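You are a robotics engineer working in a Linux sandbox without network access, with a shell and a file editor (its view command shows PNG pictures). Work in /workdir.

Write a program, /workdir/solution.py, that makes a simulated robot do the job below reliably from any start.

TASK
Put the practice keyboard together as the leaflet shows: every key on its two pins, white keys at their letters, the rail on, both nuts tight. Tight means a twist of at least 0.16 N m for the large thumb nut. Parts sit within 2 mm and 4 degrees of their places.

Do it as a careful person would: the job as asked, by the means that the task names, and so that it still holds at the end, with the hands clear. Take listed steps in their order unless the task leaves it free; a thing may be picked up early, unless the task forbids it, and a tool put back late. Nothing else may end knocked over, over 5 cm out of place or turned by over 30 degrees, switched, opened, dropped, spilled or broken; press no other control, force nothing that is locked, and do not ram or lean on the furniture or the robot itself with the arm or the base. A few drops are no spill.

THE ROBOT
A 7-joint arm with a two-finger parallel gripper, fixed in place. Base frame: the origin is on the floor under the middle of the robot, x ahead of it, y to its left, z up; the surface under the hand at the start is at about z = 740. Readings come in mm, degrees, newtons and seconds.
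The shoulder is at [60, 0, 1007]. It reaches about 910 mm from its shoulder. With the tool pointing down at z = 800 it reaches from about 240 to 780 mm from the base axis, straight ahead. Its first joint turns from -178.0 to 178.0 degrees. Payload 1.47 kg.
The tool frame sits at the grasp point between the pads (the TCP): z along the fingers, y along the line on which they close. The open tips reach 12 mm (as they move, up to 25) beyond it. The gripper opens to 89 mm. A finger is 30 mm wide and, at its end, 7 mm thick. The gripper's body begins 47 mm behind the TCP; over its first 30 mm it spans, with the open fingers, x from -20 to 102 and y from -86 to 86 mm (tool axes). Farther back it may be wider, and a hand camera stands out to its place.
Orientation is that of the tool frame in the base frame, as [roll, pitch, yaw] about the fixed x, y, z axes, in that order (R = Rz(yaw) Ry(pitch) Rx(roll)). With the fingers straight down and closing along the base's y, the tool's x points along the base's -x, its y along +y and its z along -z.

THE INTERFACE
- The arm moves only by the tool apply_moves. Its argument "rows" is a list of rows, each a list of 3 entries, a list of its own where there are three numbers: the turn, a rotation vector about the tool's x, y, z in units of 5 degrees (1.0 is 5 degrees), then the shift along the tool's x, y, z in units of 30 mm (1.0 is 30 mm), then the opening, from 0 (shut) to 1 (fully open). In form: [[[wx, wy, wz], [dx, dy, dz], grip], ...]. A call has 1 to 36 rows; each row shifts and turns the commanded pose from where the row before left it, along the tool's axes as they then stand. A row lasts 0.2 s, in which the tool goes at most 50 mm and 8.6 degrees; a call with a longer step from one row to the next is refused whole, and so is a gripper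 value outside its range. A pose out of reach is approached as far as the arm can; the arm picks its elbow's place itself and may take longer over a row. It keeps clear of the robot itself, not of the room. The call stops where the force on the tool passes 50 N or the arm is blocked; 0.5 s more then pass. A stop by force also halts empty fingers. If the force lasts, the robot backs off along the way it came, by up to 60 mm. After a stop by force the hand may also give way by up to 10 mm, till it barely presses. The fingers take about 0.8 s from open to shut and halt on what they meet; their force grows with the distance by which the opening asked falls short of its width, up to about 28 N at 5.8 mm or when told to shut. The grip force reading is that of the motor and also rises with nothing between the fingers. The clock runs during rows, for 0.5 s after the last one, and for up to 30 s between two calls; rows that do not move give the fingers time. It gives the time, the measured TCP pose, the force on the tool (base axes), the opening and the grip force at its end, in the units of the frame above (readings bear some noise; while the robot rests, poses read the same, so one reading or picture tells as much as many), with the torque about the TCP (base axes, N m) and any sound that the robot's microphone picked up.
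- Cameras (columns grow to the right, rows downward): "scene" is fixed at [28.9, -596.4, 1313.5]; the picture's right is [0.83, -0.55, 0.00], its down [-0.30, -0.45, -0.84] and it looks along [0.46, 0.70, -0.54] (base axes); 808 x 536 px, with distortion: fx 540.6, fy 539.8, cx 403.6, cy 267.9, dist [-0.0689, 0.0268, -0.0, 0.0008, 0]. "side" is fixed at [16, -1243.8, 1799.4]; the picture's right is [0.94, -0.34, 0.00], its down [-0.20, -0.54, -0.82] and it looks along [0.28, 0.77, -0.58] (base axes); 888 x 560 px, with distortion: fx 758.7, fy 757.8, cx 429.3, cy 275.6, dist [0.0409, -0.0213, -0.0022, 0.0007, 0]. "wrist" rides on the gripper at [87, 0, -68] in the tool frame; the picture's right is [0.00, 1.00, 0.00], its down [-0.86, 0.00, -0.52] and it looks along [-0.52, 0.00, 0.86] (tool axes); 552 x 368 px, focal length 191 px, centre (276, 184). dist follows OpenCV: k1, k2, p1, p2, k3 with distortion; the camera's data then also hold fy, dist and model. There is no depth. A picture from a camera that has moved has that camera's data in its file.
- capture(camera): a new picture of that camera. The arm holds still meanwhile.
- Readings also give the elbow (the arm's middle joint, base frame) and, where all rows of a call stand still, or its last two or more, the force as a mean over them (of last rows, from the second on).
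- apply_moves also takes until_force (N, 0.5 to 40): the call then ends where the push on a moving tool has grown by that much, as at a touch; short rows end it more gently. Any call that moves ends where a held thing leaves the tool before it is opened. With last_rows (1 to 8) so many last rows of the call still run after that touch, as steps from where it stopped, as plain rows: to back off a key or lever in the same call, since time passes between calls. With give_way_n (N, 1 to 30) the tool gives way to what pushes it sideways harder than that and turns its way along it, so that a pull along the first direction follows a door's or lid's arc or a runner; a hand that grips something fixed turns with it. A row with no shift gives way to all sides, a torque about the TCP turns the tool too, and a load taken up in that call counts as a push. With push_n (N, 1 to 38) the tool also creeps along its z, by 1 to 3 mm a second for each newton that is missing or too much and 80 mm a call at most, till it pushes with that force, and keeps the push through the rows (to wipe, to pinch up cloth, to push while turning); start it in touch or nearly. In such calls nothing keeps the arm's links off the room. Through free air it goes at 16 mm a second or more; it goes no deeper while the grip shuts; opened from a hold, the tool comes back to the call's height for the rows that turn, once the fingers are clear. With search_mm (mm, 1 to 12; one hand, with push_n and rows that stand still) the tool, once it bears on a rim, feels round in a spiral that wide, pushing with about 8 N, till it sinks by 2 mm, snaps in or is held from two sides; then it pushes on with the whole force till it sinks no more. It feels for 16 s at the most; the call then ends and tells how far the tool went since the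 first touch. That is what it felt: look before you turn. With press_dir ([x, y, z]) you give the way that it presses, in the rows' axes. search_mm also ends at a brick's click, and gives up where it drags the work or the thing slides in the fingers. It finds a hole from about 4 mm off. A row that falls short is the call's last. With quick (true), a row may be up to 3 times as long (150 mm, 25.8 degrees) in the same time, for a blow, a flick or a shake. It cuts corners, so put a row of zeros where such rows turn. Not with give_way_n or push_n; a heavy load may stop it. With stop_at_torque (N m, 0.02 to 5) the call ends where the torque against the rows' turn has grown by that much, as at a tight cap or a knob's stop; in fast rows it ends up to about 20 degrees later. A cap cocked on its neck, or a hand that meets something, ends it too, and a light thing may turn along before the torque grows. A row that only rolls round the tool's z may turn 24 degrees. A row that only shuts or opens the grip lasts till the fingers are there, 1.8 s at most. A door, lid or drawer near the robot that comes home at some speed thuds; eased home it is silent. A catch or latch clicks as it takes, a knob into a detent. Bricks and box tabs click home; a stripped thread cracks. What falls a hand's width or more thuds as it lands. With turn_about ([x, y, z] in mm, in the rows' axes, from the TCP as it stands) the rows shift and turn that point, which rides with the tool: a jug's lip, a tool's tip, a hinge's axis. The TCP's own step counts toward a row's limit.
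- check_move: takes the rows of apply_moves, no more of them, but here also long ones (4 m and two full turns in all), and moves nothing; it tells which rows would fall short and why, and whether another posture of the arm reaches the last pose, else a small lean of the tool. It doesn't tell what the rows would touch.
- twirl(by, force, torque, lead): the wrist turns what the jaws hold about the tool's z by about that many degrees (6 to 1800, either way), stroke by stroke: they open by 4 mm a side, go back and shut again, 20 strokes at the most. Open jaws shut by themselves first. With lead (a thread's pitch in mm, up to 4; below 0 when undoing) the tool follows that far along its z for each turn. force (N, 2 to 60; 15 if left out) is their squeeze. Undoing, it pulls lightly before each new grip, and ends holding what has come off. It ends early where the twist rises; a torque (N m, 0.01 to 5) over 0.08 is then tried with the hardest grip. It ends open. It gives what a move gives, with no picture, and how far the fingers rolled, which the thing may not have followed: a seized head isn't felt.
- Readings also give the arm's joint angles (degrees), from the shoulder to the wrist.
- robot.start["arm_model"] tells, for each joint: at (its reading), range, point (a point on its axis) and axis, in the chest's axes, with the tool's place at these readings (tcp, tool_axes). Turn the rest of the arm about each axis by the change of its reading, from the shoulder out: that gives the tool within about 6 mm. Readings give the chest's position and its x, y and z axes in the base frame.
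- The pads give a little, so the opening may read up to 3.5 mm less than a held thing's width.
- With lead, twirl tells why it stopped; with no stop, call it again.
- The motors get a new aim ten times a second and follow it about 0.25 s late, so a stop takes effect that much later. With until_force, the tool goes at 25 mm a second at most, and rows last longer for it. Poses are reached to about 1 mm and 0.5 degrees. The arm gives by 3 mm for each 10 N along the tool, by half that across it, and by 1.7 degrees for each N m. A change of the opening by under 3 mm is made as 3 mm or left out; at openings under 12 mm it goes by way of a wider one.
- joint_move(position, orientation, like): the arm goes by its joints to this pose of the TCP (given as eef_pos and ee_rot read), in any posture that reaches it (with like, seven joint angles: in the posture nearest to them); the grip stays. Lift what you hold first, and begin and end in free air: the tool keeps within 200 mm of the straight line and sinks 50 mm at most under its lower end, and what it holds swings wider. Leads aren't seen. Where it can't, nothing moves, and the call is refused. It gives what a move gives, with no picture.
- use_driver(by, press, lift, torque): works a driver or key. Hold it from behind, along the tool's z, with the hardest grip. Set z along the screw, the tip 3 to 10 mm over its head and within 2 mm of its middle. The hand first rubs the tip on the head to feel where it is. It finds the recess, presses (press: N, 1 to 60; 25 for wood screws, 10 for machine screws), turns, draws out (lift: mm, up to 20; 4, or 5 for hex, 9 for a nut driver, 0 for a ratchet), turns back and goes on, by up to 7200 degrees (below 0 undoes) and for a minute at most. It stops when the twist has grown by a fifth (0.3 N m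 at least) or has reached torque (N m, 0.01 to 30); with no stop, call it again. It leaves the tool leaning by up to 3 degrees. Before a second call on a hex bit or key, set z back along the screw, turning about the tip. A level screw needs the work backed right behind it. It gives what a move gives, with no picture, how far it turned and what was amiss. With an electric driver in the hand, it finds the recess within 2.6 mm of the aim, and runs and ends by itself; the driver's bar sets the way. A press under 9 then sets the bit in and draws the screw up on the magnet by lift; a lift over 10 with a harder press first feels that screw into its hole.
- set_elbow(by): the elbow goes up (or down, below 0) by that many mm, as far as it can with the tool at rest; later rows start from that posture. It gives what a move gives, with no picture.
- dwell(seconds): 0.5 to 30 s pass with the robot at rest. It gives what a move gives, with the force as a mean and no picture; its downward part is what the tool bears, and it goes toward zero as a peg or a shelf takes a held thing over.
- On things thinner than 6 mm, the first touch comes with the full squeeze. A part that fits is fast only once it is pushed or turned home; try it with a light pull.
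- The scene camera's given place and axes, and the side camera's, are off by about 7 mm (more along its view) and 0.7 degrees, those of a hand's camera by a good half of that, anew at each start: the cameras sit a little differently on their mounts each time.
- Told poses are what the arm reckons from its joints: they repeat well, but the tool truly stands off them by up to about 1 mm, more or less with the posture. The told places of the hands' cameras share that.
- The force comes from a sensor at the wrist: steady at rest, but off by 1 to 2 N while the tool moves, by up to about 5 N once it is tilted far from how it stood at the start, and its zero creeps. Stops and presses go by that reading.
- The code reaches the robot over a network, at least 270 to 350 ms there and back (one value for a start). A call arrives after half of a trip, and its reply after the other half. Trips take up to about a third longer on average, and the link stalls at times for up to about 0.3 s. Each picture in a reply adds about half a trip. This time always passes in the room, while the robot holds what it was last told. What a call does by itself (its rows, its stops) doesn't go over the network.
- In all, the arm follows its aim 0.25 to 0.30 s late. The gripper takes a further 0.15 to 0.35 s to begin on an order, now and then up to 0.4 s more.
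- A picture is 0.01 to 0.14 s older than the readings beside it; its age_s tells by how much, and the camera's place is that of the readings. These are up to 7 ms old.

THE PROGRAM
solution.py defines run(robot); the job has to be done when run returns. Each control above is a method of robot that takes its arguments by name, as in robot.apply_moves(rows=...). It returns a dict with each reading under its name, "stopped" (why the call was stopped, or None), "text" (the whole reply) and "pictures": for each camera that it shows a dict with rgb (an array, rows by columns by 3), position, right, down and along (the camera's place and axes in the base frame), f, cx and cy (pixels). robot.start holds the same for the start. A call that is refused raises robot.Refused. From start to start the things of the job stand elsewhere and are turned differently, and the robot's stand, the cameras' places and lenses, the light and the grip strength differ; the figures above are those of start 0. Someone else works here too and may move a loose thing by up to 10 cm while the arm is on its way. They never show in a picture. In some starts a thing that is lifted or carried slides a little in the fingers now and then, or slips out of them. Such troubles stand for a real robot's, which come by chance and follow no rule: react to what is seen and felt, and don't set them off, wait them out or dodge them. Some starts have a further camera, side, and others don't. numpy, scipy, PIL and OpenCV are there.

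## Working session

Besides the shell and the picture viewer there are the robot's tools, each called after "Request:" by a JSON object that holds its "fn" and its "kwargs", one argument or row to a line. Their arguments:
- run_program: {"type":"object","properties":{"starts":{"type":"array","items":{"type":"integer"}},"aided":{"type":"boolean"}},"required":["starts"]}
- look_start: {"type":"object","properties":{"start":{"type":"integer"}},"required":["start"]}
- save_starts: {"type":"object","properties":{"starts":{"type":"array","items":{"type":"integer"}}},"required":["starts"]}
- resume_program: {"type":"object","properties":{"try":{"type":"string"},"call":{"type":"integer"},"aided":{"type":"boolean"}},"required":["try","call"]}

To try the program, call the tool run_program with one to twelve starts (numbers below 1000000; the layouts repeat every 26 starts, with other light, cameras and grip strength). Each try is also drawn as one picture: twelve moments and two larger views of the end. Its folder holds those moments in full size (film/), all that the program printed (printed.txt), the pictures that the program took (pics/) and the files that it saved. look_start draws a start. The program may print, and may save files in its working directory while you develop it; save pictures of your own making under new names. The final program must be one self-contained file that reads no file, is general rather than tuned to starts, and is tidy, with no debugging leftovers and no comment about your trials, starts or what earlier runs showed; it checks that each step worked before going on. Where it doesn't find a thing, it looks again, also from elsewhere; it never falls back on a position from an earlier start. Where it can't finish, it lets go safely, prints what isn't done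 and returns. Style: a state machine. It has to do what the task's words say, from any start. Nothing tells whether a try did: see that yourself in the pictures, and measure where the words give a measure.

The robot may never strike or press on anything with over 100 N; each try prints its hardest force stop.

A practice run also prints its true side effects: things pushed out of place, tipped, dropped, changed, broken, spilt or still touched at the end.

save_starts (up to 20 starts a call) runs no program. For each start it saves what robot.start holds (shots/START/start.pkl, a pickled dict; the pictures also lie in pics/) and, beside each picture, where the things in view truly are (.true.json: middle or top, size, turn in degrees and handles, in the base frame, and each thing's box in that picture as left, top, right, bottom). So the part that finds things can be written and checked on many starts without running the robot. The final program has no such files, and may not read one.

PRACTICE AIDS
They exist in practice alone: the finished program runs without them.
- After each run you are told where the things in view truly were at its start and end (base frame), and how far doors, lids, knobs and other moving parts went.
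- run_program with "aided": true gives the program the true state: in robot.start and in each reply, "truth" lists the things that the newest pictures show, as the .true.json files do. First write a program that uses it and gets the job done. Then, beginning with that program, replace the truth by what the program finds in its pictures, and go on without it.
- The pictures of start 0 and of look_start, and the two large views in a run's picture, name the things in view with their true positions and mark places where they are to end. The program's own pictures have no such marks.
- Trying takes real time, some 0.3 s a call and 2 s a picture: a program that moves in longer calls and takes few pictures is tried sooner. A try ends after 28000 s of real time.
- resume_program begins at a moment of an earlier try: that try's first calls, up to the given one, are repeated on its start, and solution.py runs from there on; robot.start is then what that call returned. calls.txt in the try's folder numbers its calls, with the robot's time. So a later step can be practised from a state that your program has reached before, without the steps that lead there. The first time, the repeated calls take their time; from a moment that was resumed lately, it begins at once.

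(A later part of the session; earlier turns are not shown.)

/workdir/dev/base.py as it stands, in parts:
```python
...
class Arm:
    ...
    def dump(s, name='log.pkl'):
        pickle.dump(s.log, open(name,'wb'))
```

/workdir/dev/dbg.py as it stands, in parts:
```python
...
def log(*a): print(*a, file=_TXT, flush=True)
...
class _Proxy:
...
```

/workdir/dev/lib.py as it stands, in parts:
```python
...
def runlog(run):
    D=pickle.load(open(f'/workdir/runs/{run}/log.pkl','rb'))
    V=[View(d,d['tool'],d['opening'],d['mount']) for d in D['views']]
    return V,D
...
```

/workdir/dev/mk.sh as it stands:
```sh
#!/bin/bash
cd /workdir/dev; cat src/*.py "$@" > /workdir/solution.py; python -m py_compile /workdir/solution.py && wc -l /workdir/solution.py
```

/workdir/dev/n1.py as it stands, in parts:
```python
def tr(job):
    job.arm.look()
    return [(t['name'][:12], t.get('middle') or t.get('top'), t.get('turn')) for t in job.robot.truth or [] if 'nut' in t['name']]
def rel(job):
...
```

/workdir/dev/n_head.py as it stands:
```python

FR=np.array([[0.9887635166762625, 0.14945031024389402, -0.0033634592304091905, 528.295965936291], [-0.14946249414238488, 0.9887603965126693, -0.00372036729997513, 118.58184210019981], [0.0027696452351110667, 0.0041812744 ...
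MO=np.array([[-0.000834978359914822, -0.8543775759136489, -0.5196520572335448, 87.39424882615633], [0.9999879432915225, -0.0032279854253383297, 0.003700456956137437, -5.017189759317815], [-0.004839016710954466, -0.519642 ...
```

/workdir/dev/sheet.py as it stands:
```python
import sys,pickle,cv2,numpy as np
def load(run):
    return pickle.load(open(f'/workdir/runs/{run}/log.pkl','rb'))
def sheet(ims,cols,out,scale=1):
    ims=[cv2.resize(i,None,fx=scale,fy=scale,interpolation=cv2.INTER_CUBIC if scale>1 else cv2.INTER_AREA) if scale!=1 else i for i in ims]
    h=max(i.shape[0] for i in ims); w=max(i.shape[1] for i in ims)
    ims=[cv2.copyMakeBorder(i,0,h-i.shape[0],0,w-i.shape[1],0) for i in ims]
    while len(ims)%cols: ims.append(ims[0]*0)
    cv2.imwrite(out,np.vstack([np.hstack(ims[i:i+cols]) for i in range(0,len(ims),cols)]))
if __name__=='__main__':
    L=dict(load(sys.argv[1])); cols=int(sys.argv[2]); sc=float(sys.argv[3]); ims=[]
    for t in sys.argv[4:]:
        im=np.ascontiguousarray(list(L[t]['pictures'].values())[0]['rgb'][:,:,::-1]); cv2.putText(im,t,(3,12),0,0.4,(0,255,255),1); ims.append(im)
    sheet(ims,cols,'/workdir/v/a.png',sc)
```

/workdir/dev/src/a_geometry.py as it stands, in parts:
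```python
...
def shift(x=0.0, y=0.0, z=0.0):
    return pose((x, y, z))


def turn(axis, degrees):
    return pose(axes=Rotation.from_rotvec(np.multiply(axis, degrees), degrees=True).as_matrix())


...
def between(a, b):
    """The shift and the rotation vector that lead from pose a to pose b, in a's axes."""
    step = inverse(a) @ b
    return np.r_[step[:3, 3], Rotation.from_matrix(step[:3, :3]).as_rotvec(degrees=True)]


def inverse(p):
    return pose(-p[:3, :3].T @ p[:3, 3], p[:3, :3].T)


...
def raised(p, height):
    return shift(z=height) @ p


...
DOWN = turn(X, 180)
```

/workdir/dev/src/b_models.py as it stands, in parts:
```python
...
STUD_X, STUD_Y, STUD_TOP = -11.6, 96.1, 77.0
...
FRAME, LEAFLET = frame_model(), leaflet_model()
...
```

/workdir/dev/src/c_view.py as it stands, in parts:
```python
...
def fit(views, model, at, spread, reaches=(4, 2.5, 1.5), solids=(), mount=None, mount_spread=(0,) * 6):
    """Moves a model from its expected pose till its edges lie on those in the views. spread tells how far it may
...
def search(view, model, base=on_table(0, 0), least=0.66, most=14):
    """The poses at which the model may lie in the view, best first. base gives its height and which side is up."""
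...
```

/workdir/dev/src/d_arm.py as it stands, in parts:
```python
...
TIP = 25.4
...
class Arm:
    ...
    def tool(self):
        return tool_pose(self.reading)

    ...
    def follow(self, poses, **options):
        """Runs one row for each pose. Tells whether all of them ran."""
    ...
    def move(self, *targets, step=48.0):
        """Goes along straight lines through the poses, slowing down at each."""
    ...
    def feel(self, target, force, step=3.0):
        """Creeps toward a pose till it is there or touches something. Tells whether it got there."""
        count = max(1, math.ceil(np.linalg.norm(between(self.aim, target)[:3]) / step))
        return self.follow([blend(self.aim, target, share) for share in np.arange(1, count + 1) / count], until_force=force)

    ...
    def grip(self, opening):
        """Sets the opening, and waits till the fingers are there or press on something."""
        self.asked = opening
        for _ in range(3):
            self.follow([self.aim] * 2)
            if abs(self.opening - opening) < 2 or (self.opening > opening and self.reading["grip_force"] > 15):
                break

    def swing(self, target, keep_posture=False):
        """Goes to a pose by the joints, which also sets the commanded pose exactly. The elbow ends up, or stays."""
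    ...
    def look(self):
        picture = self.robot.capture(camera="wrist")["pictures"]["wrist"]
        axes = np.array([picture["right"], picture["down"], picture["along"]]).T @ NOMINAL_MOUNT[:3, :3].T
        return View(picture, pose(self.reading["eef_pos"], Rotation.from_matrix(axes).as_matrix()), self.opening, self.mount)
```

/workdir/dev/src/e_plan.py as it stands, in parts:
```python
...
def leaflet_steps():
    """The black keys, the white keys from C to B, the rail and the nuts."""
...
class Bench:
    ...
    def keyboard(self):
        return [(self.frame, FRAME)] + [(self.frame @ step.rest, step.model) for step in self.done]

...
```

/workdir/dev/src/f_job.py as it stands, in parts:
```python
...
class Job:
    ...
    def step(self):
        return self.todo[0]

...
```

View /workdir/v/a.png

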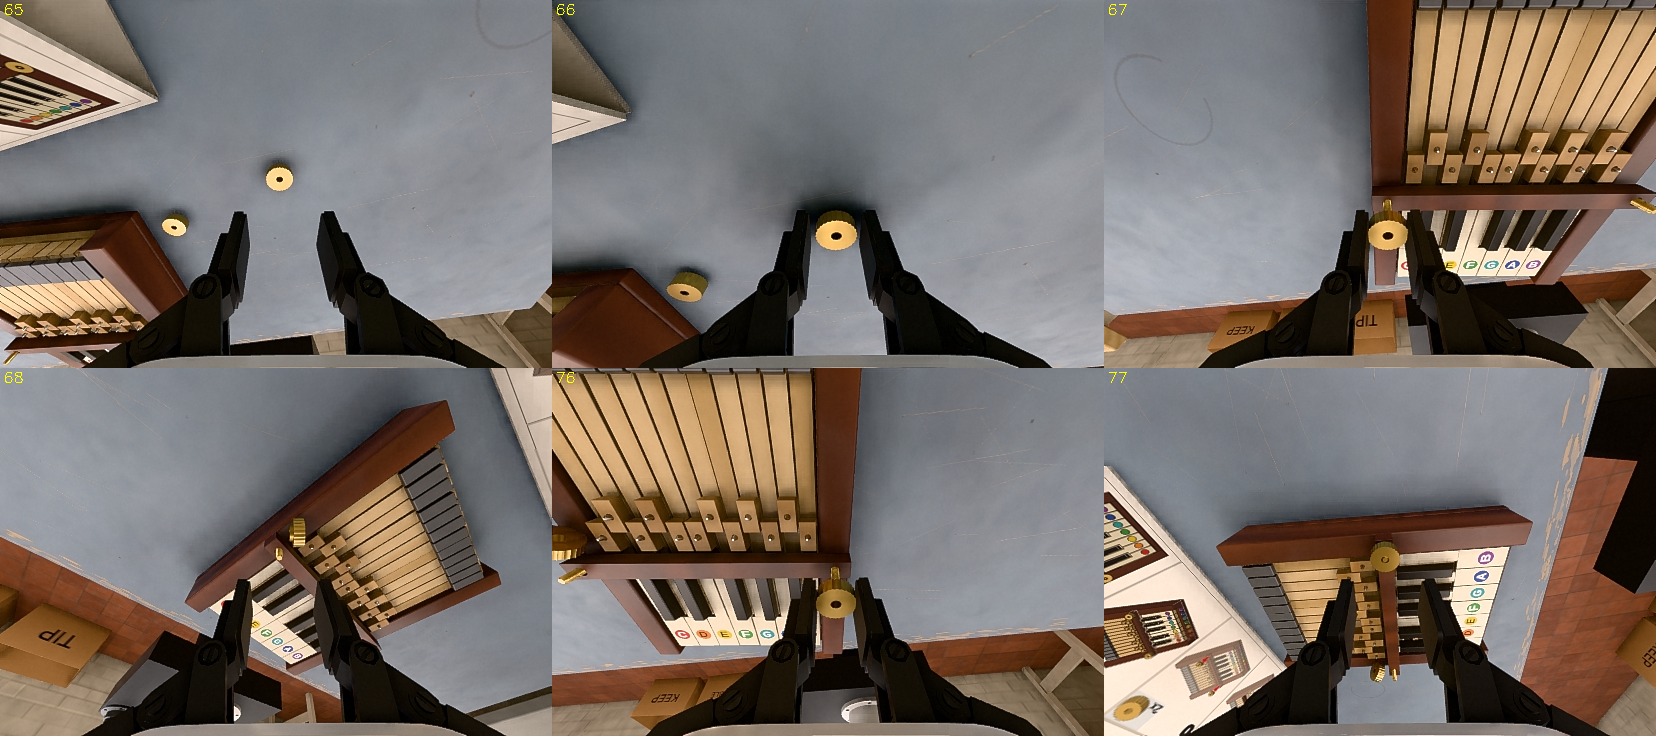

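```bash
cd /workdir/dev && python - <<'E'
from lib import *
V,D=runlog('011_start0')
for t in D['views'][77]['truth']:
    if 'nut' in t['name'] or 'frame' in t['name']: print(t)
E
```

```text
{'name': 'key frame', 'centre': [527.0, 118.0, 779.0], 'size': [216.0, 296.0, 78.0], 'yaw': -98.0, 'tilt': 0, 'foot_top_z': [740.0, 817.0]}
{'name': 'large thumb nut', 'centre': [502.0, 25.0, 811.0], 'size': [25.0, 25.0, 12.0], 'yaw': -126.0, 'tilt': 0, 'foot_top_z': [805.0, 817.0]}
{'name': 'large thumb nut', 'centre': [552.0, 215.0, 803.0], 'size': [25.0, 25.0, 12.0], 'yaw': 43.0, 'tilt': 90, 'foot_top_z': [787.0, 819.0]}
```

```bash
cd /workdir/dev && sed -i "s/t.get('middle') or t.get('top'), t.get('turn')/t['centre'], t['yaw'], t['tilt']/" n1.py && ./mk.sh dbg.py n_head.py n1.py
```

```text
1192 /workdir/solution.py
```

Request:
{"fn": "resume_program", "kwargs": {
  "try": "011_start0",
  "call": 275,
  "aided": true
}}

```text
start 0: the program ran to its end; ended at 606 s after 40 calls; force stops 0; side effects: octave frame is still touched; octave nut1 is still touched; picture: runs/012_start0/film.png
truly, at the start (base frame, mm): key frame middle [527.0, 119.0, 779.0], turned -98.0 degrees; white c key middle [479.0, -132.0, 753.0], turned -88.0 degrees; black key middle [521.0, 317.0, 755.0], turned -88.0 degrees; white d key middle [452.0, 573.0, 753.0], turned -72.0 degrees; black key middle [461.0, -299.0, 755.0], turned -94.0 degrees; white e key middle [475.0, 436.0, 753.0], turned -90.0 degrees; white f key middle [556.0, -238.0, 753.0], turned -86.0 degrees; black key middle [468.0, -36.0, 755.0], turned -89.0 degrees; white g key middle [495.0, 277.0, 753.0], turned -89.0 degrees; black key middle [494.0, -183.0, 755.0], turned -89.0 degrees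; white a key middle [451.0, -77.0, 753.0], turned -92.0 degrees; black key middle [485.0, 472.0, 755.0], turned -92.0 degrees; white b key middle [460.0, 369.0, 753.0], turned -89.0 degrees; key stop rail middle [706.0, 456.0, 747.0], turned -130.0 degrees; large thumb nut middle [632.0, -45.0, 746.0], turned 37.0 degrees; large thumb nut middle [662.0, -171.0, 746.0], turned -28.0 degrees
truly, at the end (base frame, mm): key frame middle [524.0, 130.0, 779.0], turned -101.0 degrees; white c key middle [541.0, 199.0, 781.0], turned -101.0 degrees; black key middle [558.0, 157.0, 783.0], turned -102.0 degrees; white d key middle [536.0, 176.0, 781.0], turned -101.0 degrees; black key middle [540.0, 64.0, 783.0], turned -101.0 degrees; white e key middle [532.0, 153.0, 781.0], turned -102.0 degrees; white f key middle [527.0, 130.0, 781.0], turned -102.0 degrees; black key middle [564.0, 185.0, 783.0], turned -102.0 degrees; white g key middle [522.0, 107.0, 781.0], turned -101.0 degrees; black key middle [550.0, 116.0, 783.0], turned -102.0 degrees; white a key middle [518.0, 84.0, 781.0], turned -101.0 degrees; black key middle [545.0, 90.0, 783.0], turned -101.0 degrees; white b key middle [513.0, 61.0, 781.0], turned -102.0 degrees; key stop rail middle [513.0, 133.0, 799.0], turned -101.0 degrees; large thumb nut middle [632.0, -45.0, 746.0], turned 37.0 degrees; large thumb nut middle [545.0, 217.0, 809.0], turned -157.0 degrees
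```

```bash
cd /workdir && cut -c1-520 runs/012_start0/log.txt; tail -42 runs/012_start0/calls.txt | tr '\n' ';'
```

```text
   [pic 0]
start [ 1.25  0.38 84.83] [('large thumb ', [632.0, -45.0, 746.0], 37.0, 0), ('large thumb ', [533.0, 215.0, 831.0], -23.0, 1)]
    <apply_moves: stopped in row 10: the force on the tool changed by as much as was asked; the commanded pose now lies on the r>
(0, 0) False [ 2.32  0.51 77.12] [ 0.  -0.1 -0.3] [-0.01, 0.05, 0.0] 23.2
    <apply_moves: stopped in row 10: the force on the tool changed by as much as was asked; the commanded pose now lies on the r>
(1, 0) False [ 2.32  0.51 77.12] [ 0.3 -0.2 -0.4] [0.02, 0.08, 0.0] 23.2
    <apply_moves: stopped in row 10: the force on the tool changed by as much as was asked; the commanded pose now lies on the r>
(-1, 0) False [ 0.26  0.7  77.23] [ 0.4  0.1 -0.1] [-0.02, 0.07, -0.01] 23.2
    <apply_moves: stopped in row 11: the force on the tool changed by as much as was asked; the commanded pose now lies on the r>
(0, 1) False [ 1.28  1.36 77.02] [ 0.5 -0.5 -0.2] [0.06, 0.06, 0.0] 23.2
    <apply_moves: stopped in row 10: the force on the tool changed by as much as was asked; the commanded pose now lies on the r>
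(0, -1) False [ 1.43 -0.33 76.83] [ 0.1 -0.1 -0.2] [0.02, 0.03, -0.01] 23.2
    <apply_moves: stopped in row 11: the force on the tool changed by as much as was asked; the commanded pose now lies on the r>
(2, 0) False [ 3.21  1.25 76.92] [-0.1 -0.3 -0.3] [0.02, 0.03, 0.01] 23.2
    <apply_moves: stopped in row 11: the force on the tool changed by as much as was asked; the commanded pose now lies on the r>
(-2, 0) False [-0.61  0.47 77.13] [ 0.3 -0.1 -0.1] [0.06, 0.06, 0.0] 23.2
    <apply_moves: stopped in row 11: the force on the tool changed by as much as was asked; the commanded pose now lies on the r>
(0, 2) False [ 1.17  2.76 76.92] [ 0.2 -0.3  0.1] [0.04, 0.04, 0.0] 23.2
    <apply_moves: stopped in row 11: the force on the tool changed by as much as was asked; the commanded pose now lies on the r>
(0, -2) False [ 1.58 -1.32 77.13] [ 0.4  0.1 -0.1] [0.0, 0.05, -0.01] 23.2
    <apply_moves: stopped in row 10: the force on the tool changed by as much as was asked; the commanded pose now lies on the r>
(5, 0) False [ 6.64  1.36 76.81] [ 0.3 -0.1 -0.2] [0.02, 0.05, -0.01] 23.2
    <apply_moves: stopped in row 11: the force on the tool changed by as much as was asked; the commanded pose now lies on the r>
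    <apply_moves: stopped in row 3: it sank and bears again, or is held from two sides; the commanded pose is now the measured o>
   [pic 1]
search [12.33  6.93 64.37] [-0.1 -0.2  0.4] the tool's z of: [150.0, -240.0]
the tool went since the first touch: [9.8, 4.3, -12.4]
chest position: [-0.1, 0.1, 1007.1]
chest axes: [[1.0, 0.0, 0.0], [0.0, 1.0, 0.0], [0.0, 0.0, 1.0]]
stopped in row 3: it sank and bears again, or is held from two sides; the commanded pose is now the measured one [('large thumb ', [632.0, -45.0, 746.0], 37.0, 0), ('large thumb ', [545.0, 220.0, 811.0], -29.0, 3)]
roll [13.04 -3.18 62.41] [ -6.5 -14.9   8. ] [-0.28, 0.37, 0.28] 83.0
    <apply_moves: stopped in row 5: the held thing left the tool; the commanded pose is now the measured one>
roll [12.69  3.14 63.08] [ 0.1 -0.2 -0.1] [0.01, 0.03, 0.21] 108.0
roll [10.41  4.21 62.59] [-4.1  1.6  3.1] [0.08, 0.12, 0.19] 154.9
    <apply_moves: stopped in row 4: the force on the tool changed by as much as was asked; the commanded pose now lies on the ro>
   [pic 2]
pull False [10.23  4.69 62.68] [-3.   1.4  1. ] [('large thumb ', [632.0, -45.0, 746.0], 37.0, 0), ('large thumb ', [545.0, 217.0, 809.0], -157.0, 3)]
274 520.1 s capture;275 521.4 s joint_move;276 521.7 s capture;277 523.0 s joint_move;278 525.8 s apply_moves;279 527.1 s apply_moves;280 528.2 s joint_move;281 531.0 s apply_moves;282 532.2 s apply_moves;283 533.3 s joint_move;284 536.2 s apply_moves;285 537.5 s apply_moves;286 538.6 s joint_move;287 541.7 s apply_moves;288 543.1 s apply_moves;289 544.2 s joint_move;290 547.2 s apply_moves;291 548.5 s apply_moves;292 549.6 s joint_move;293 552.6 s apply_moves;294 553.9 s apply_moves;295 555.0 s joint_move;296 558.0 s apply_moves;297 559.3 s apply_moves;298 560.4 s joint_move;299 563.5 s apply_moves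;300 564.8 s apply_moves;301 565.9 s joint_move;302 569.0 s apply_moves;303 570.3 s apply_moves;304 571.4 s joint_move;305 574.3 s apply_moves;306 575.6 s apply_moves;307 576.7 s joint_move;308 579.8 s apply_moves;309 597.6 s apply_moves;310 597.9 s capture;311 600.0 s apply_moves;312 601.6 s apply_moves;313 603.5 s apply_moves;314 605.0 s apply_moves;315 605.4 s capture;
```

```bash
cd /workdir/dev && cat > n2.py <<'E'
def tr(job):
    job.arm.look()
    return [(t['centre'], t['yaw'], t['tilt']) for t in job.robot.truth or [] if ('nut' in t['name'] and t['centre'][2] > 760) or 'frame' in t['name']]
def run(robot):
    robot = _Proxy(robot); job = Job(robot); arm = job.arm
    arm.asked = 0; arm.mount = MO
    steps = leaflet_steps(); job.bench.frame = FR; job.bench.done = steps[:13]; step = steps[13]
    hold = shift(0, 0, 3) @ DOWN @ shift(z=-TIP)
    view = arm.look()
    expected = view.tool @ inverse(hold)
    held = fit([view], step.model, expected, (4, 0.5, 2, 0.5, 2, 0), (8, 6, 4, 2.5, 1.5))
    log('hand', between(expected, held.at), held.match, held.count)
    hold = inverse(held.at) @ view.tool
    frame = fit([view], FRAME, FR, (1.5, 1.5, 1, 0.1, 0.1, 0.3), (2.5, 1.5), [(held.at, step.model), *job.bench.keyboard[1:]])
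    log('frame', between(FR, frame.at), frame.match, frame.count)
    stud = frame.at @ shift(STUD_X, STUD_Y, STUD_TOP)
    log('stud', stud[:3, 3], 'nut', held.at[:3, 3], tr(job))
    rel = lambda: between(stud, arm.tool @ inverse(hold))
    for dx, dy in ((2.5, 0), (0, 1.5), (0, 0)):
        a = stud @ shift(dx, dy, 4) @ turn(Z, 100)
        arm.move(a @ hold)
        arm.swing(a @ hold, keep_posture=True)
        log((dx, dy), 'over', rel(), tr(job), arm.reading['joint angles'][6])
        arm.feel(raised(a, -8) @ hold, 3, 1.0)
        log(' touch', rel(), arm.force)
        for i in range(4):
            now = arm.aim @ inverse(hold)
            arm.follow([now @ turn(Z, -8.33 * k) @ hold for k in range(1, 7)], push_n=4)
            arm.aim = raised(arm.aim, arm.tool[2, 3] - arm.aim[2, 3])
            log(' roll', rel(), arm.force, arm.reading['torque'], arm.reading['joint angles'][6], arm.opening)
        log(' ', tr(job))
        ok = arm.feel(raised(arm.aim, 4), 3, 0.7)
        log(' pull', ok, rel(), arm.force, tr(job))
        if not ok:
            for i in range(4):
                now = arm.aim @ inverse(hold)
                arm.follow([raised(now, 0.04 * k) @ turn(Z, 8.33 * k) @ hold for k in range(1, 8)])
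                log(' unroll', rel(), arm.force, arm.reading['torque'])
            ok = arm.feel(raised(arm.aim, 5), 3, 0.7)
            log(' pull', ok, rel(), arm.force, tr(job))
            if not ok: break
    _pk.dump(dict(views=_LOG), open('log.pkl', 'wb'))
E
./mk.sh dbg.py n_head.py n2.py
```

```text
1205 /workdir/solution.py
```

Request:
{"fn": "resume_program", "kwargs": {
  "try": "011_start0",
  "call": 274,
  "aided": true
}}

```text
start 0: the program ran to its end; ended at 612 s after 53 calls; force stops 0; side effects: octave nut1 is still touched; picture: runs/013_start0/film.png
truly, at the start (base frame, mm): key frame middle [527.0, 119.0, 779.0], turned -98.0 degrees; white c key middle [479.0, -132.0, 753.0], turned -88.0 degrees; black key middle [521.0, 317.0, 755.0], turned -88.0 degrees; white d key middle [452.0, 573.0, 753.0], turned -72.0 degrees; black key middle [461.0, -299.0, 755.0], turned -94.0 degrees; white e key middle [475.0, 436.0, 753.0], turned -90.0 degrees; white f key middle [556.0, -238.0, 753.0], turned -86.0 degrees; black key middle [468.0, -36.0, 755.0], turned -89.0 degrees; white g key middle [495.0, 277.0, 753.0], turned -89.0 degrees; black key middle [494.0, -183.0, 755.0], turned -89.0 degrees; white a key middle [451.0, -77.0, 753.0], turned -92.0 degrees; black key middle [485.0, 472.0, 755.0], turned -92.0 degrees; white b key middle [460.0, 369.0, 753.0], turned -89.0 degrees; key stop rail middle [706.0, 456.0, 747.0], turned -130.0 degrees; large thumb nut middle [632.0, -45.0, 746.0], turned 37.0 degrees; large thumb nut middle [662.0, -171.0, 746.0], turned -28.0 degrees
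truly, at the end (base frame, mm): key frame middle [527.0, 119.0, 779.0], turned -98.0 degrees; white c key middle [539.0, 188.0, 781.0], turned -98.0 degrees; black key middle [559.0, 147.0, 783.0], turned -98.0 degrees; white d key middle [536.0, 165.0, 781.0], turned -98.0 degrees; black key middle [545.0, 53.0, 783.0], turned -98.0 degrees; white e key middle [532.0, 141.0, 781.0], turned -98.0 degrees; white f key middle [529.0, 118.0, 781.0], turned -98.0 degrees; black key middle [563.0, 175.0, 783.0], turned -98.0 degrees; white g key middle [526.0, 95.0, 781.0], turned -98.0 degrees; black key middle [553.0, 106.0, 783.0], turned -98.0 degrees; white a key middle [522.0, 72.0, 781.0], turned -98.0 degrees; black key middle [549.0, 80.0, 783.0], turned -98.0 degrees; white b key middle [519.0, 48.0, 781.0], turned -98.0 degrees; key stop rail middle [515.0, 120.0, 798.0], turned -98.0 degrees; large thumb nut middle [632.0, -45.0, 746.0], turned 37.0 degrees; large thumb nut middle [529.0, 215.0, 822.0], turned 102.0 degrees
```

```bash
cd /workdir && grep -v '\[pic' $(ls -d runs/*_start0 | tail -1)/log.txt | cut -c1-220
```

```text
hand [ 0.27 -0.12  0.39  0.02 -0.01 -0.  ] 1.0 30
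frame [-1.08 -0.44  0.34 -0.05  0.03  0.06] 0.873015873015873 55
stud [529.75 214.85 817.62] nut [531.85 214.88 829.99] [([527.0, 118.0, 779.0], -98.0, 0), ([532.0, 215.0, 836.0], -22.0, 0)]
(2.5, 0) over [ 2.46  0.26  4.27 -0.2  -0.16 99.84] [([527.0, 118.0, 779.0], -98.0, 0), ([532.0, 216.0, 827.0], 77.0, 0)] -59.6
    <apply_moves: stopped in row 7: the force on the tool changed by as much as was asked; the commanded pose now lies on the ro>
 touch [ 2.84  0.41  0.26 -0.2  -0.16 99.74] [ 0.6  0.1 -0.5]
 roll [ 3.57  0.13  0.16 -0.11 -0.26 50.04] [-1.7 -1.   4.9] [-0.05, 0.13, 0.01] -12.1 23.2
 roll [ 4.04 -0.5   0.26  0.13 -0.28 -0.26] [-0.7 -1.7  4.8] [-0.1, 0.17, 0.01] 35.8 23.2
 roll [  3.62  -0.59   0.36   0.11  -0.01 -50.26] [ 0.3 -1.   3. ] [-0.02, 0.06, -0.01] 83.6 23.2
 roll [  3.8   -0.72   0.46   0.13  -0.36 -99.96] [ 0.9 -1.7  3.8] [-0.05, 0.08, 0.02] 131.5 23.2
  [([527.0, 118.0, 779.0], -98.0, 0), ([533.0, 214.0, 824.0], -131.0, 1)]
    <apply_moves: stopped in row 2: the force on the tool changed by as much as was asked; the commanded pose now lies on the ro>
 pull False [  2.81  -0.16   0.46   0.13  -0.36 -99.96] [ 0.6 -0.1 -0.1] [([527.0, 118.0, 779.0], -98.0, 0), ([532.0, 215.0, 824.0], -131.0, 1)]
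 unroll [  1.85  -0.64   0.27  -0.06  -0.13 -41.66] [-1.1  0.1  0. ] [-0.03, 0.15, 0.0]
 unroll [ 2.99 -0.52  0.37 -0.   -0.13 16.84] [ 0.3  0.2 -0.4] [-0.01, 0.06, -0.01]
 unroll [ 2.55  0.07  0.27  0.15 -0.02 74.94] [ 0.2  0.  -0.6] [-0.01, 0.05, 0.0]
 unroll [  2.6    0.32   0.26  -0.07  -0.05 133.34] [ 0.3 -0.1 -0.5] [0.03, 0.04, 0.0]
 pull True [  2.23   0.18   5.47  -0.07  -0.05 133.14] [ 0.2  0.  -1. ] [([527.0, 118.0, 779.0], -98.0, 0), ([532.0, 215.0, 829.0], 102.0, 1)]
(0, 1.5) over [ -0.1    1.14   3.57   0.03  -0.06 100.14] [([527.0, 118.0, 779.0], -98.0, 0), ([529.0, 216.0, 827.0], 69.0, 1)] -60.4
    <apply_moves: stopped in row 8: the force on the tool changed by as much as was asked; the commanded pose now lies on the ro>
 touch [  0.13   0.55  -0.73   0.1    0.03 100.14] [ 0.  -0.6 -0.4]
 roll [ 0.7   0.42 -5.83 -0.19 -0.07 50.04] [ 1.  -2.7  0.5] [0.01, 0.06, 0.02] -12.0 23.2
 roll [ 1.02 -0.18 -5.83 -0.17  0.12 -0.06] [-0.7 -3.8  2.4] [0.03, 0.1, 0.03] 35.5 23.2
 roll [  0.52  -0.99  -5.83  -0.22   0.02 -50.26] [-1.7 -4.1  3.9] [-0.06, 0.01, 0.03] 83.3 23.2
 roll [ -0.04  -1.04  -5.93  -0.23   0.07 -99.96] [-1.3 -4.2  4. ] [-0.03, 0.09, 0.02] 130.8 23.2
  [([527.0, 119.0, 779.0], -98.0, 0), ([529.0, 215.0, 817.0], -131.0, 0)]
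    <apply_moves: stopped in row 3: the force on the tool changed by as much as was asked; the commanded pose now lies on the ro>
 pull False [  -0.05   -1.04   -5.93   -0.23    0.07 -100.06] [-1.1 -3.   0.9] [([527.0, 119.0, 779.0], -98.0, 0), ([529.0, 215.0, 817.0], -131.0, 0)]
 unroll [  0.64  -0.81  -5.83  -0.19  -0.19 -42.16] [ 0.9 -3.3  0. ] [0.0, 0.05, -0.03]
 unroll [ 0.88  0.3  -5.73 -0.12 -0.05 16.44] [ 0.7 -3.2  0.1] [0.0, 0.03, -0.03]
 unroll [ 0.22  1.13 -5.73 -0.09 -0.07 74.84] [ 1.  -1.1 -0.8] [-0.03, 0.01, -0.01]
 unroll [ -0.28   1.19  -5.83  -0.07  -0.05 133.44] [ 0.2 -0.2 -0.6] [0.02, 0.07, 0.0]
 pull True [ -0.56   1.16  -1.23  -0.07  -0.05 133.24] [ 0.3  0.  -1.1] [([527.0, 119.0, 779.0], -98.0, 0), ([530.0, 216.0, 822.0], 102.0, 0)]
(0, 0) over [ 0.14 -0.1   3.37  0.19 -0.04 99.74] [([527.0, 119.0, 779.0], -98.0, 0), ([529.0, 214.0, 827.0], 69.0, 0)] -60.5
 touch [ 0.05  0.37 -4.63  0.19 -0.04 99.84] [ 0.2  0.3 -0.9]
 roll [ 0.5   0.5  -5.93  0.22 -0.22 50.14] [-0.3  0.5  4.4] [0.0, 0.12, 0.02] -12.9 23.2
 roll [ 0.72 -0.1  -6.03  0.13 -0.28 -0.16] [0.6 0.9 2.6] [0.03, 0.11, 0.01] 35.3 23.2
 roll [  0.43  -0.51  -6.03  -0.03  -0.29 -50.16] [ 0.4 -0.7  2.8] [0.0, 0.11, 0.02] 83.4 23.2
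 roll [  -0.07   -0.55   -6.13   -0.16   -0.02 -100.06] [-1.4 -0.5  3.2] [0.0, 0.12, 0.02] 130.8 23.2
  [([527.0, 119.0, 779.0], -98.0, 0), ([529.0, 215.0, 817.0], -131.0, 0)]
    <apply_moves: stopped in row 6: the force on the tool changed by as much as was asked; the commanded pose now lies on the ro>
 pull False [ -0.07  -0.55  -6.13  -0.16  -0.02 -99.96] [ 0.3  0.  -1.1] [([527.0, 119.0, 779.0], -98.0, 0), ([529.0, 215.0, 817.0], -131.0, 0)]
 unroll [  0.46  -0.47  -6.03   0.    -0.26 -41.66] [ 3.1 -0.9 -1.1] [0.03, 0.07, -0.03]
 unroll [ 0.64  0.08 -5.93  0.13 -0.32 17.04] [ 2.7  1.4 -1.1] [-0.02, 0.08, -0.03]
 unroll [ 0.16  0.64 -5.83 -0.11 -0.22 75.24] [ 2.5  1.4 -1.5] [0.13, -0.04, -0.03]
 unroll [ -0.68   0.3   -6.13  -0.23  -0.12 133.34] [ 0.1 -0.1  0. ] [0.06, 0.07, -0.01]
 pull True [ -0.51  -0.06  -1.73  -0.24  -0.12 133.14] [ 0.2  0.  -1.1] [([527.0, 119.0, 779.0], -98.0, 0), ([529.0, 215.0, 822.0], 102.0, 0)]
```

```bash
cd /workdir/dev && python - <<'E'
s=open('n2.py').read()
head=s[:s.index("    for dx, dy in")]
open('n3.py','w').write(head+'''    for dx, dy in ((1.7, 0), (0, -1.7), (-1.5, 1.2), (0, 1.7)):
        a = stud @ shift(dx, dy, 4)
        arm.move(a @ hold, step=10)
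        arm.swing(a @ hold, keep_posture=True)
        log((dx, dy), 'over', rel())
        arm.feel(raised(a, -11) @ hold, 4, 2.0)
        log(' touch', rel(), arm.force)
        if rel()[2] > -4:
            t = arm.reading['clock']
            arm.search(5, 2)
            log(' search', rel(), arm.force, arm.opening, round(arm.reading['clock'] - t), tr(job))
        if dy != 1.7:
            arm.move(raised(arm.aim, 4 - rel()[2]), step=10)
    if rel()[2] < -4:
        arm.grip(33)
        arm.swing(stud @ shift(z=-6 + 2.5) @ DOWN @ shift(z=-TIP), keep_posture=True)
        for _ in range(5):
            arm.reading = r = robot.twirl(by=1800, force=15, torque=0.25, lead=1.0)
            log('twirl', r['clock'], r['fingers rolled'], r['strokes'], r['stopped'], between(stud, arm.tool)[:3], r['torque'], r['opening'], tr(job))
            if r['stopped']: break
        arm.aim, arm.asked = arm.tool, arm.opening
        arm.grip(0)
        log('grip', arm.opening, arm.reading['torque'], arm.reading['grip_force'])
        for sign, n in ((1, 2), (-1, 14)):
            for k in range(n):
                arm.follow([arm.aim @ turn(Z, sign * 1.0)])
                log('  roll', sign, arm.reading['ee_rot'][2], arm.reading['torque'], arm.force)
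        log(tr(job))
    _pk.dump(dict(views=_LOG), open('log.pkl', 'wb'))
''')
E
./mk.sh dbg.py n_head.py n3.py
```

```text
1210 /workdir/solution.py
```

Request:
{"fn": "resume_program", "kwargs": {
  "try": "011_start0",
  "call": 274,
  "aided": true
}}

```text
start 0: the program ran to its end; ended at 657 s after 47 calls; force stops 0; side effects: octave frame is still touched; picture: runs/014_start0/film.png
truly, at the start (base frame, mm): key frame middle [527.0, 119.0, 779.0], turned -98.0 degrees; white c key middle [479.0, -132.0, 753.0], turned -88.0 degrees; black key middle [521.0, 317.0, 755.0], turned -88.0 degrees; white d key middle [452.0, 573.0, 753.0], turned -72.0 degrees; black key middle [461.0, -299.0, 755.0], turned -94.0 degrees; white e key middle [475.0, 436.0, 753.0], turned -90.0 degrees; white f key middle [556.0, -238.0, 753.0], turned -86.0 degrees; black key middle [468.0, -36.0, 755.0], turned -89.0 degrees; white g key middle [495.0, 277.0, 753.0], turned -89.0 degrees; black key middle [494.0, -183.0, 755.0], turned -89.0 degrees; white a key middle [451.0, -77.0, 753.0], turned -92.0 degrees; black key middle [485.0, 472.0, 755.0], turned -92.0 degrees; white b key middle [460.0, 369.0, 753.0], turned -89.0 degrees; key stop rail middle [706.0, 456.0, 747.0], turned -130.0 degrees; large thumb nut middle [632.0, -45.0, 746.0], turned 37.0 degrees; large thumb nut middle [662.0, -171.0, 746.0], turned -28.0 degrees
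truly, at the end (base frame, mm): key frame middle [524.0, 117.0, 779.0], turned -97.0 degrees; white c key middle [536.0, 186.0, 781.0], turned -97.0 degrees; black key middle [556.0, 145.0, 783.0], turned -98.0 degrees; white d key middle [533.0, 163.0, 781.0], turned -97.0 degrees; black key middle [544.0, 51.0, 783.0], turned -97.0 degrees; white e key middle [530.0, 140.0, 781.0], turned -97.0 degrees; white f key middle [527.0, 116.0, 781.0], turned -97.0 degrees; black key middle [560.0, 173.0, 783.0], turned -97.0 degrees; white g key middle [524.0, 93.0, 781.0], turned -97.0 degrees; black key middle [551.0, 104.0, 783.0], turned -98.0 degrees; white a key middle [521.0, 70.0, 781.0], turned -97.0 degrees; black key middle [547.0, 78.0, 783.0], turned -97.0 degrees; white b key middle [518.0, 46.0, 781.0], turned -97.0 degrees; key stop rail middle [513.0, 118.0, 798.0], turned -97.0 degrees; large thumb nut middle [632.0, -45.0, 746.0], turned 37.0 degrees; large thumb nut middle [548.0, 217.0, 803.0], turned -82.0 degrees
```

```bash
cd /workdir && grep -v '\[pic' $(ls -d runs/*_start0 | tail -1)/log.txt | cut -c1-220
```

```text
hand [ 0.2  -0.12  0.38  0.04  0.18  0.  ] 1.0 30
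frame [-1.01 -0.32  0.41 -0.05  0.03  0.07] 0.873015873015873 55
stud [529.82 214.95 817.7 ] nut [531.88 215.   830.08] [([527.0, 118.0, 779.0], -98.0, 0), ([532.0, 215.0, 836.0], -22.0, 0)]
(1.7, 0) over [ 2.02 -0.48  3.78 -0.05 -0.19 -0.07]
    <apply_moves: stopped in row 5: the force on the tool changed by as much as was asked; the commanded pose now lies on the ro>
 touch [ 1.73 -0.03 -0.02 -0.05 -0.19 -0.07] [ 0.6  0.1 -0.4]
    <apply_moves: stopped in row 3: it sank and bears again, or is held from two sides; the commanded pose is now the measured o>
 search [-0.69 -0.66 -6.11 -0.35 -0.29 -0.07] [ 1.1 -0.9 -0.4] 23.2 4 [([527.0, 118.0, 779.0], -98.0, 0), ([529.0, 215.0, 817.0], -30.0, 0)]
(0, -1.7) over [-0.47 -1.79  3.89 -0.15  0.11 -0.07]
    <apply_moves: stopped in row 5: the force on the tool changed by as much as was asked; the commanded pose now lies on the ro>
 touch [-0.59 -1.41 -0.41 -0.15  0.21 -0.07] [ 0.   0.3 -0.6]
    <apply_moves: stopped in row 3: it sank and bears again, or is held from two sides; the commanded pose is now the measured o>
 search [-1.57 -1.25 -6.01  0.15 -0.09 -0.07] [0.6 0.7 0.4] 23.2 4 [([526.0, 118.0, 779.0], -98.0, 0), ([528.0, 214.0, 817.0], -30.0, 0)]
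(-1.5, 1.2) over [-1.78  0.98  3.88  0.15 -0.09 -0.07]
    <apply_moves: stopped in row 5: the force on the tool changed by as much as was asked; the commanded pose now lies on the ro>
 touch [-1.98  0.94  0.19  0.15 -0.09 -0.07] [ 0.1 -0.1  0. ]
    <apply_moves: stopped in row 3: it sank and bears again, or is held from two sides; the commanded pose is now the measured o>
 search [-3.6  -1.89 -5.9   0.05  0.11 -0.07] [ 1.2 -0.5  0.3] 23.2 6 [([525.0, 117.0, 779.0], -98.0, 0), ([527.0, 214.0, 817.0], -31.0, 0)]
(0, 1.7) over [-0.88  1.37  3.78  0.05  0.01 -0.07]
    <apply_moves: stopped in row 5: the force on the tool changed by as much as was asked; the commanded pose now lies on the ro>
 touch [ 0.14  2.23  0.07  0.05  0.11 -0.07] [ 0.1 -0.4  0.1]
    <apply_moves: stopped in row 3: it sank and bears again, or is held from two sides; the commanded pose is now the measured o>
 search [  7.05   5.64 -11.95  -0.35  -0.29   0.73] [ 0.9 -0.2  0.2] 23.2 13 [([524.0, 117.0, 779.0], -97.0, 0), ([538.0, 220.0, 812.0], -30.0, 0)]
    <twirl: it turns too hard, or the strokes slip, at about 0.12 N m>
twirl 637.0 379.0 8 it turns too hard, or the strokes slip, at about 0.12 N m [-3.7  -3.37 21.72] [0.04, 0.09, -0.01] 12.8 [([524.0, 117.0, 779.0], -97.0, 0), ([548.0, 217.0, 803.0], -82.0, 90)]
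grip 5.6 [0.04, 0.07, -0.01] 27.2
  roll 1 115.3 [0.05, 0.07, 0.03] [ 0.3 -0.3 -0.8]
  roll 1 114.3 [-0.03, 0.06, 0.02] [ 0.3  0.1 -0.7]
  roll -1 114.9 [0.04, 0.11, -0.04] [ 0.5 -0.1 -0.7]
  roll -1 115.9 [0.06, 0.05, -0.04] [ 0.2 -0.4 -0.7]
  roll -1 116.9 [0.06, 0.08, -0.03] [ 0.4 -0.4 -0.7]
  roll -1 118.0 [0.05, 0.14, -0.03] [ 0.7 -0.3 -0.6]
  roll -1 119.0 [0.05, 0.12, -0.02] [ 0.7 -0.4 -0.8]
  roll -1 120.0 [0.04, 0.1, -0.02] [ 0.6 -0.2 -0.5]
  roll -1 121.0 [0.01, 0.1, 0.0] [ 0.6  0.  -0.6]
  roll -1 122.0 [0.0, 0.08, -0.01] [ 0.5  0.  -0.7]
  roll -1 123.0 [0.03, 0.07, 0.01] [ 0.4 -0.2 -0.4]
  roll -1 124.0 [0.06, 0.05, -0.02] [ 0.3 -0.4 -0.6]
  roll -1 125.0 [0.05, 0.05, -0.02] [ 0.4 -0.2 -0.5]
  roll -1 126.0 [0.03, 0.05, -0.02] [ 0.3 -0.2 -0.5]
  roll -1 127.0 [0.02, 0.11, -0.02] [ 0.6  0.  -0.5]
  roll -1 127.9 [0.05, 0.09, -0.05] [ 0.4 -0.3 -0.6]
[([524.0, 117.0, 779.0], -97.0, 0), ([548.0, 217.0, 803.0], -82.0, 90)]
```

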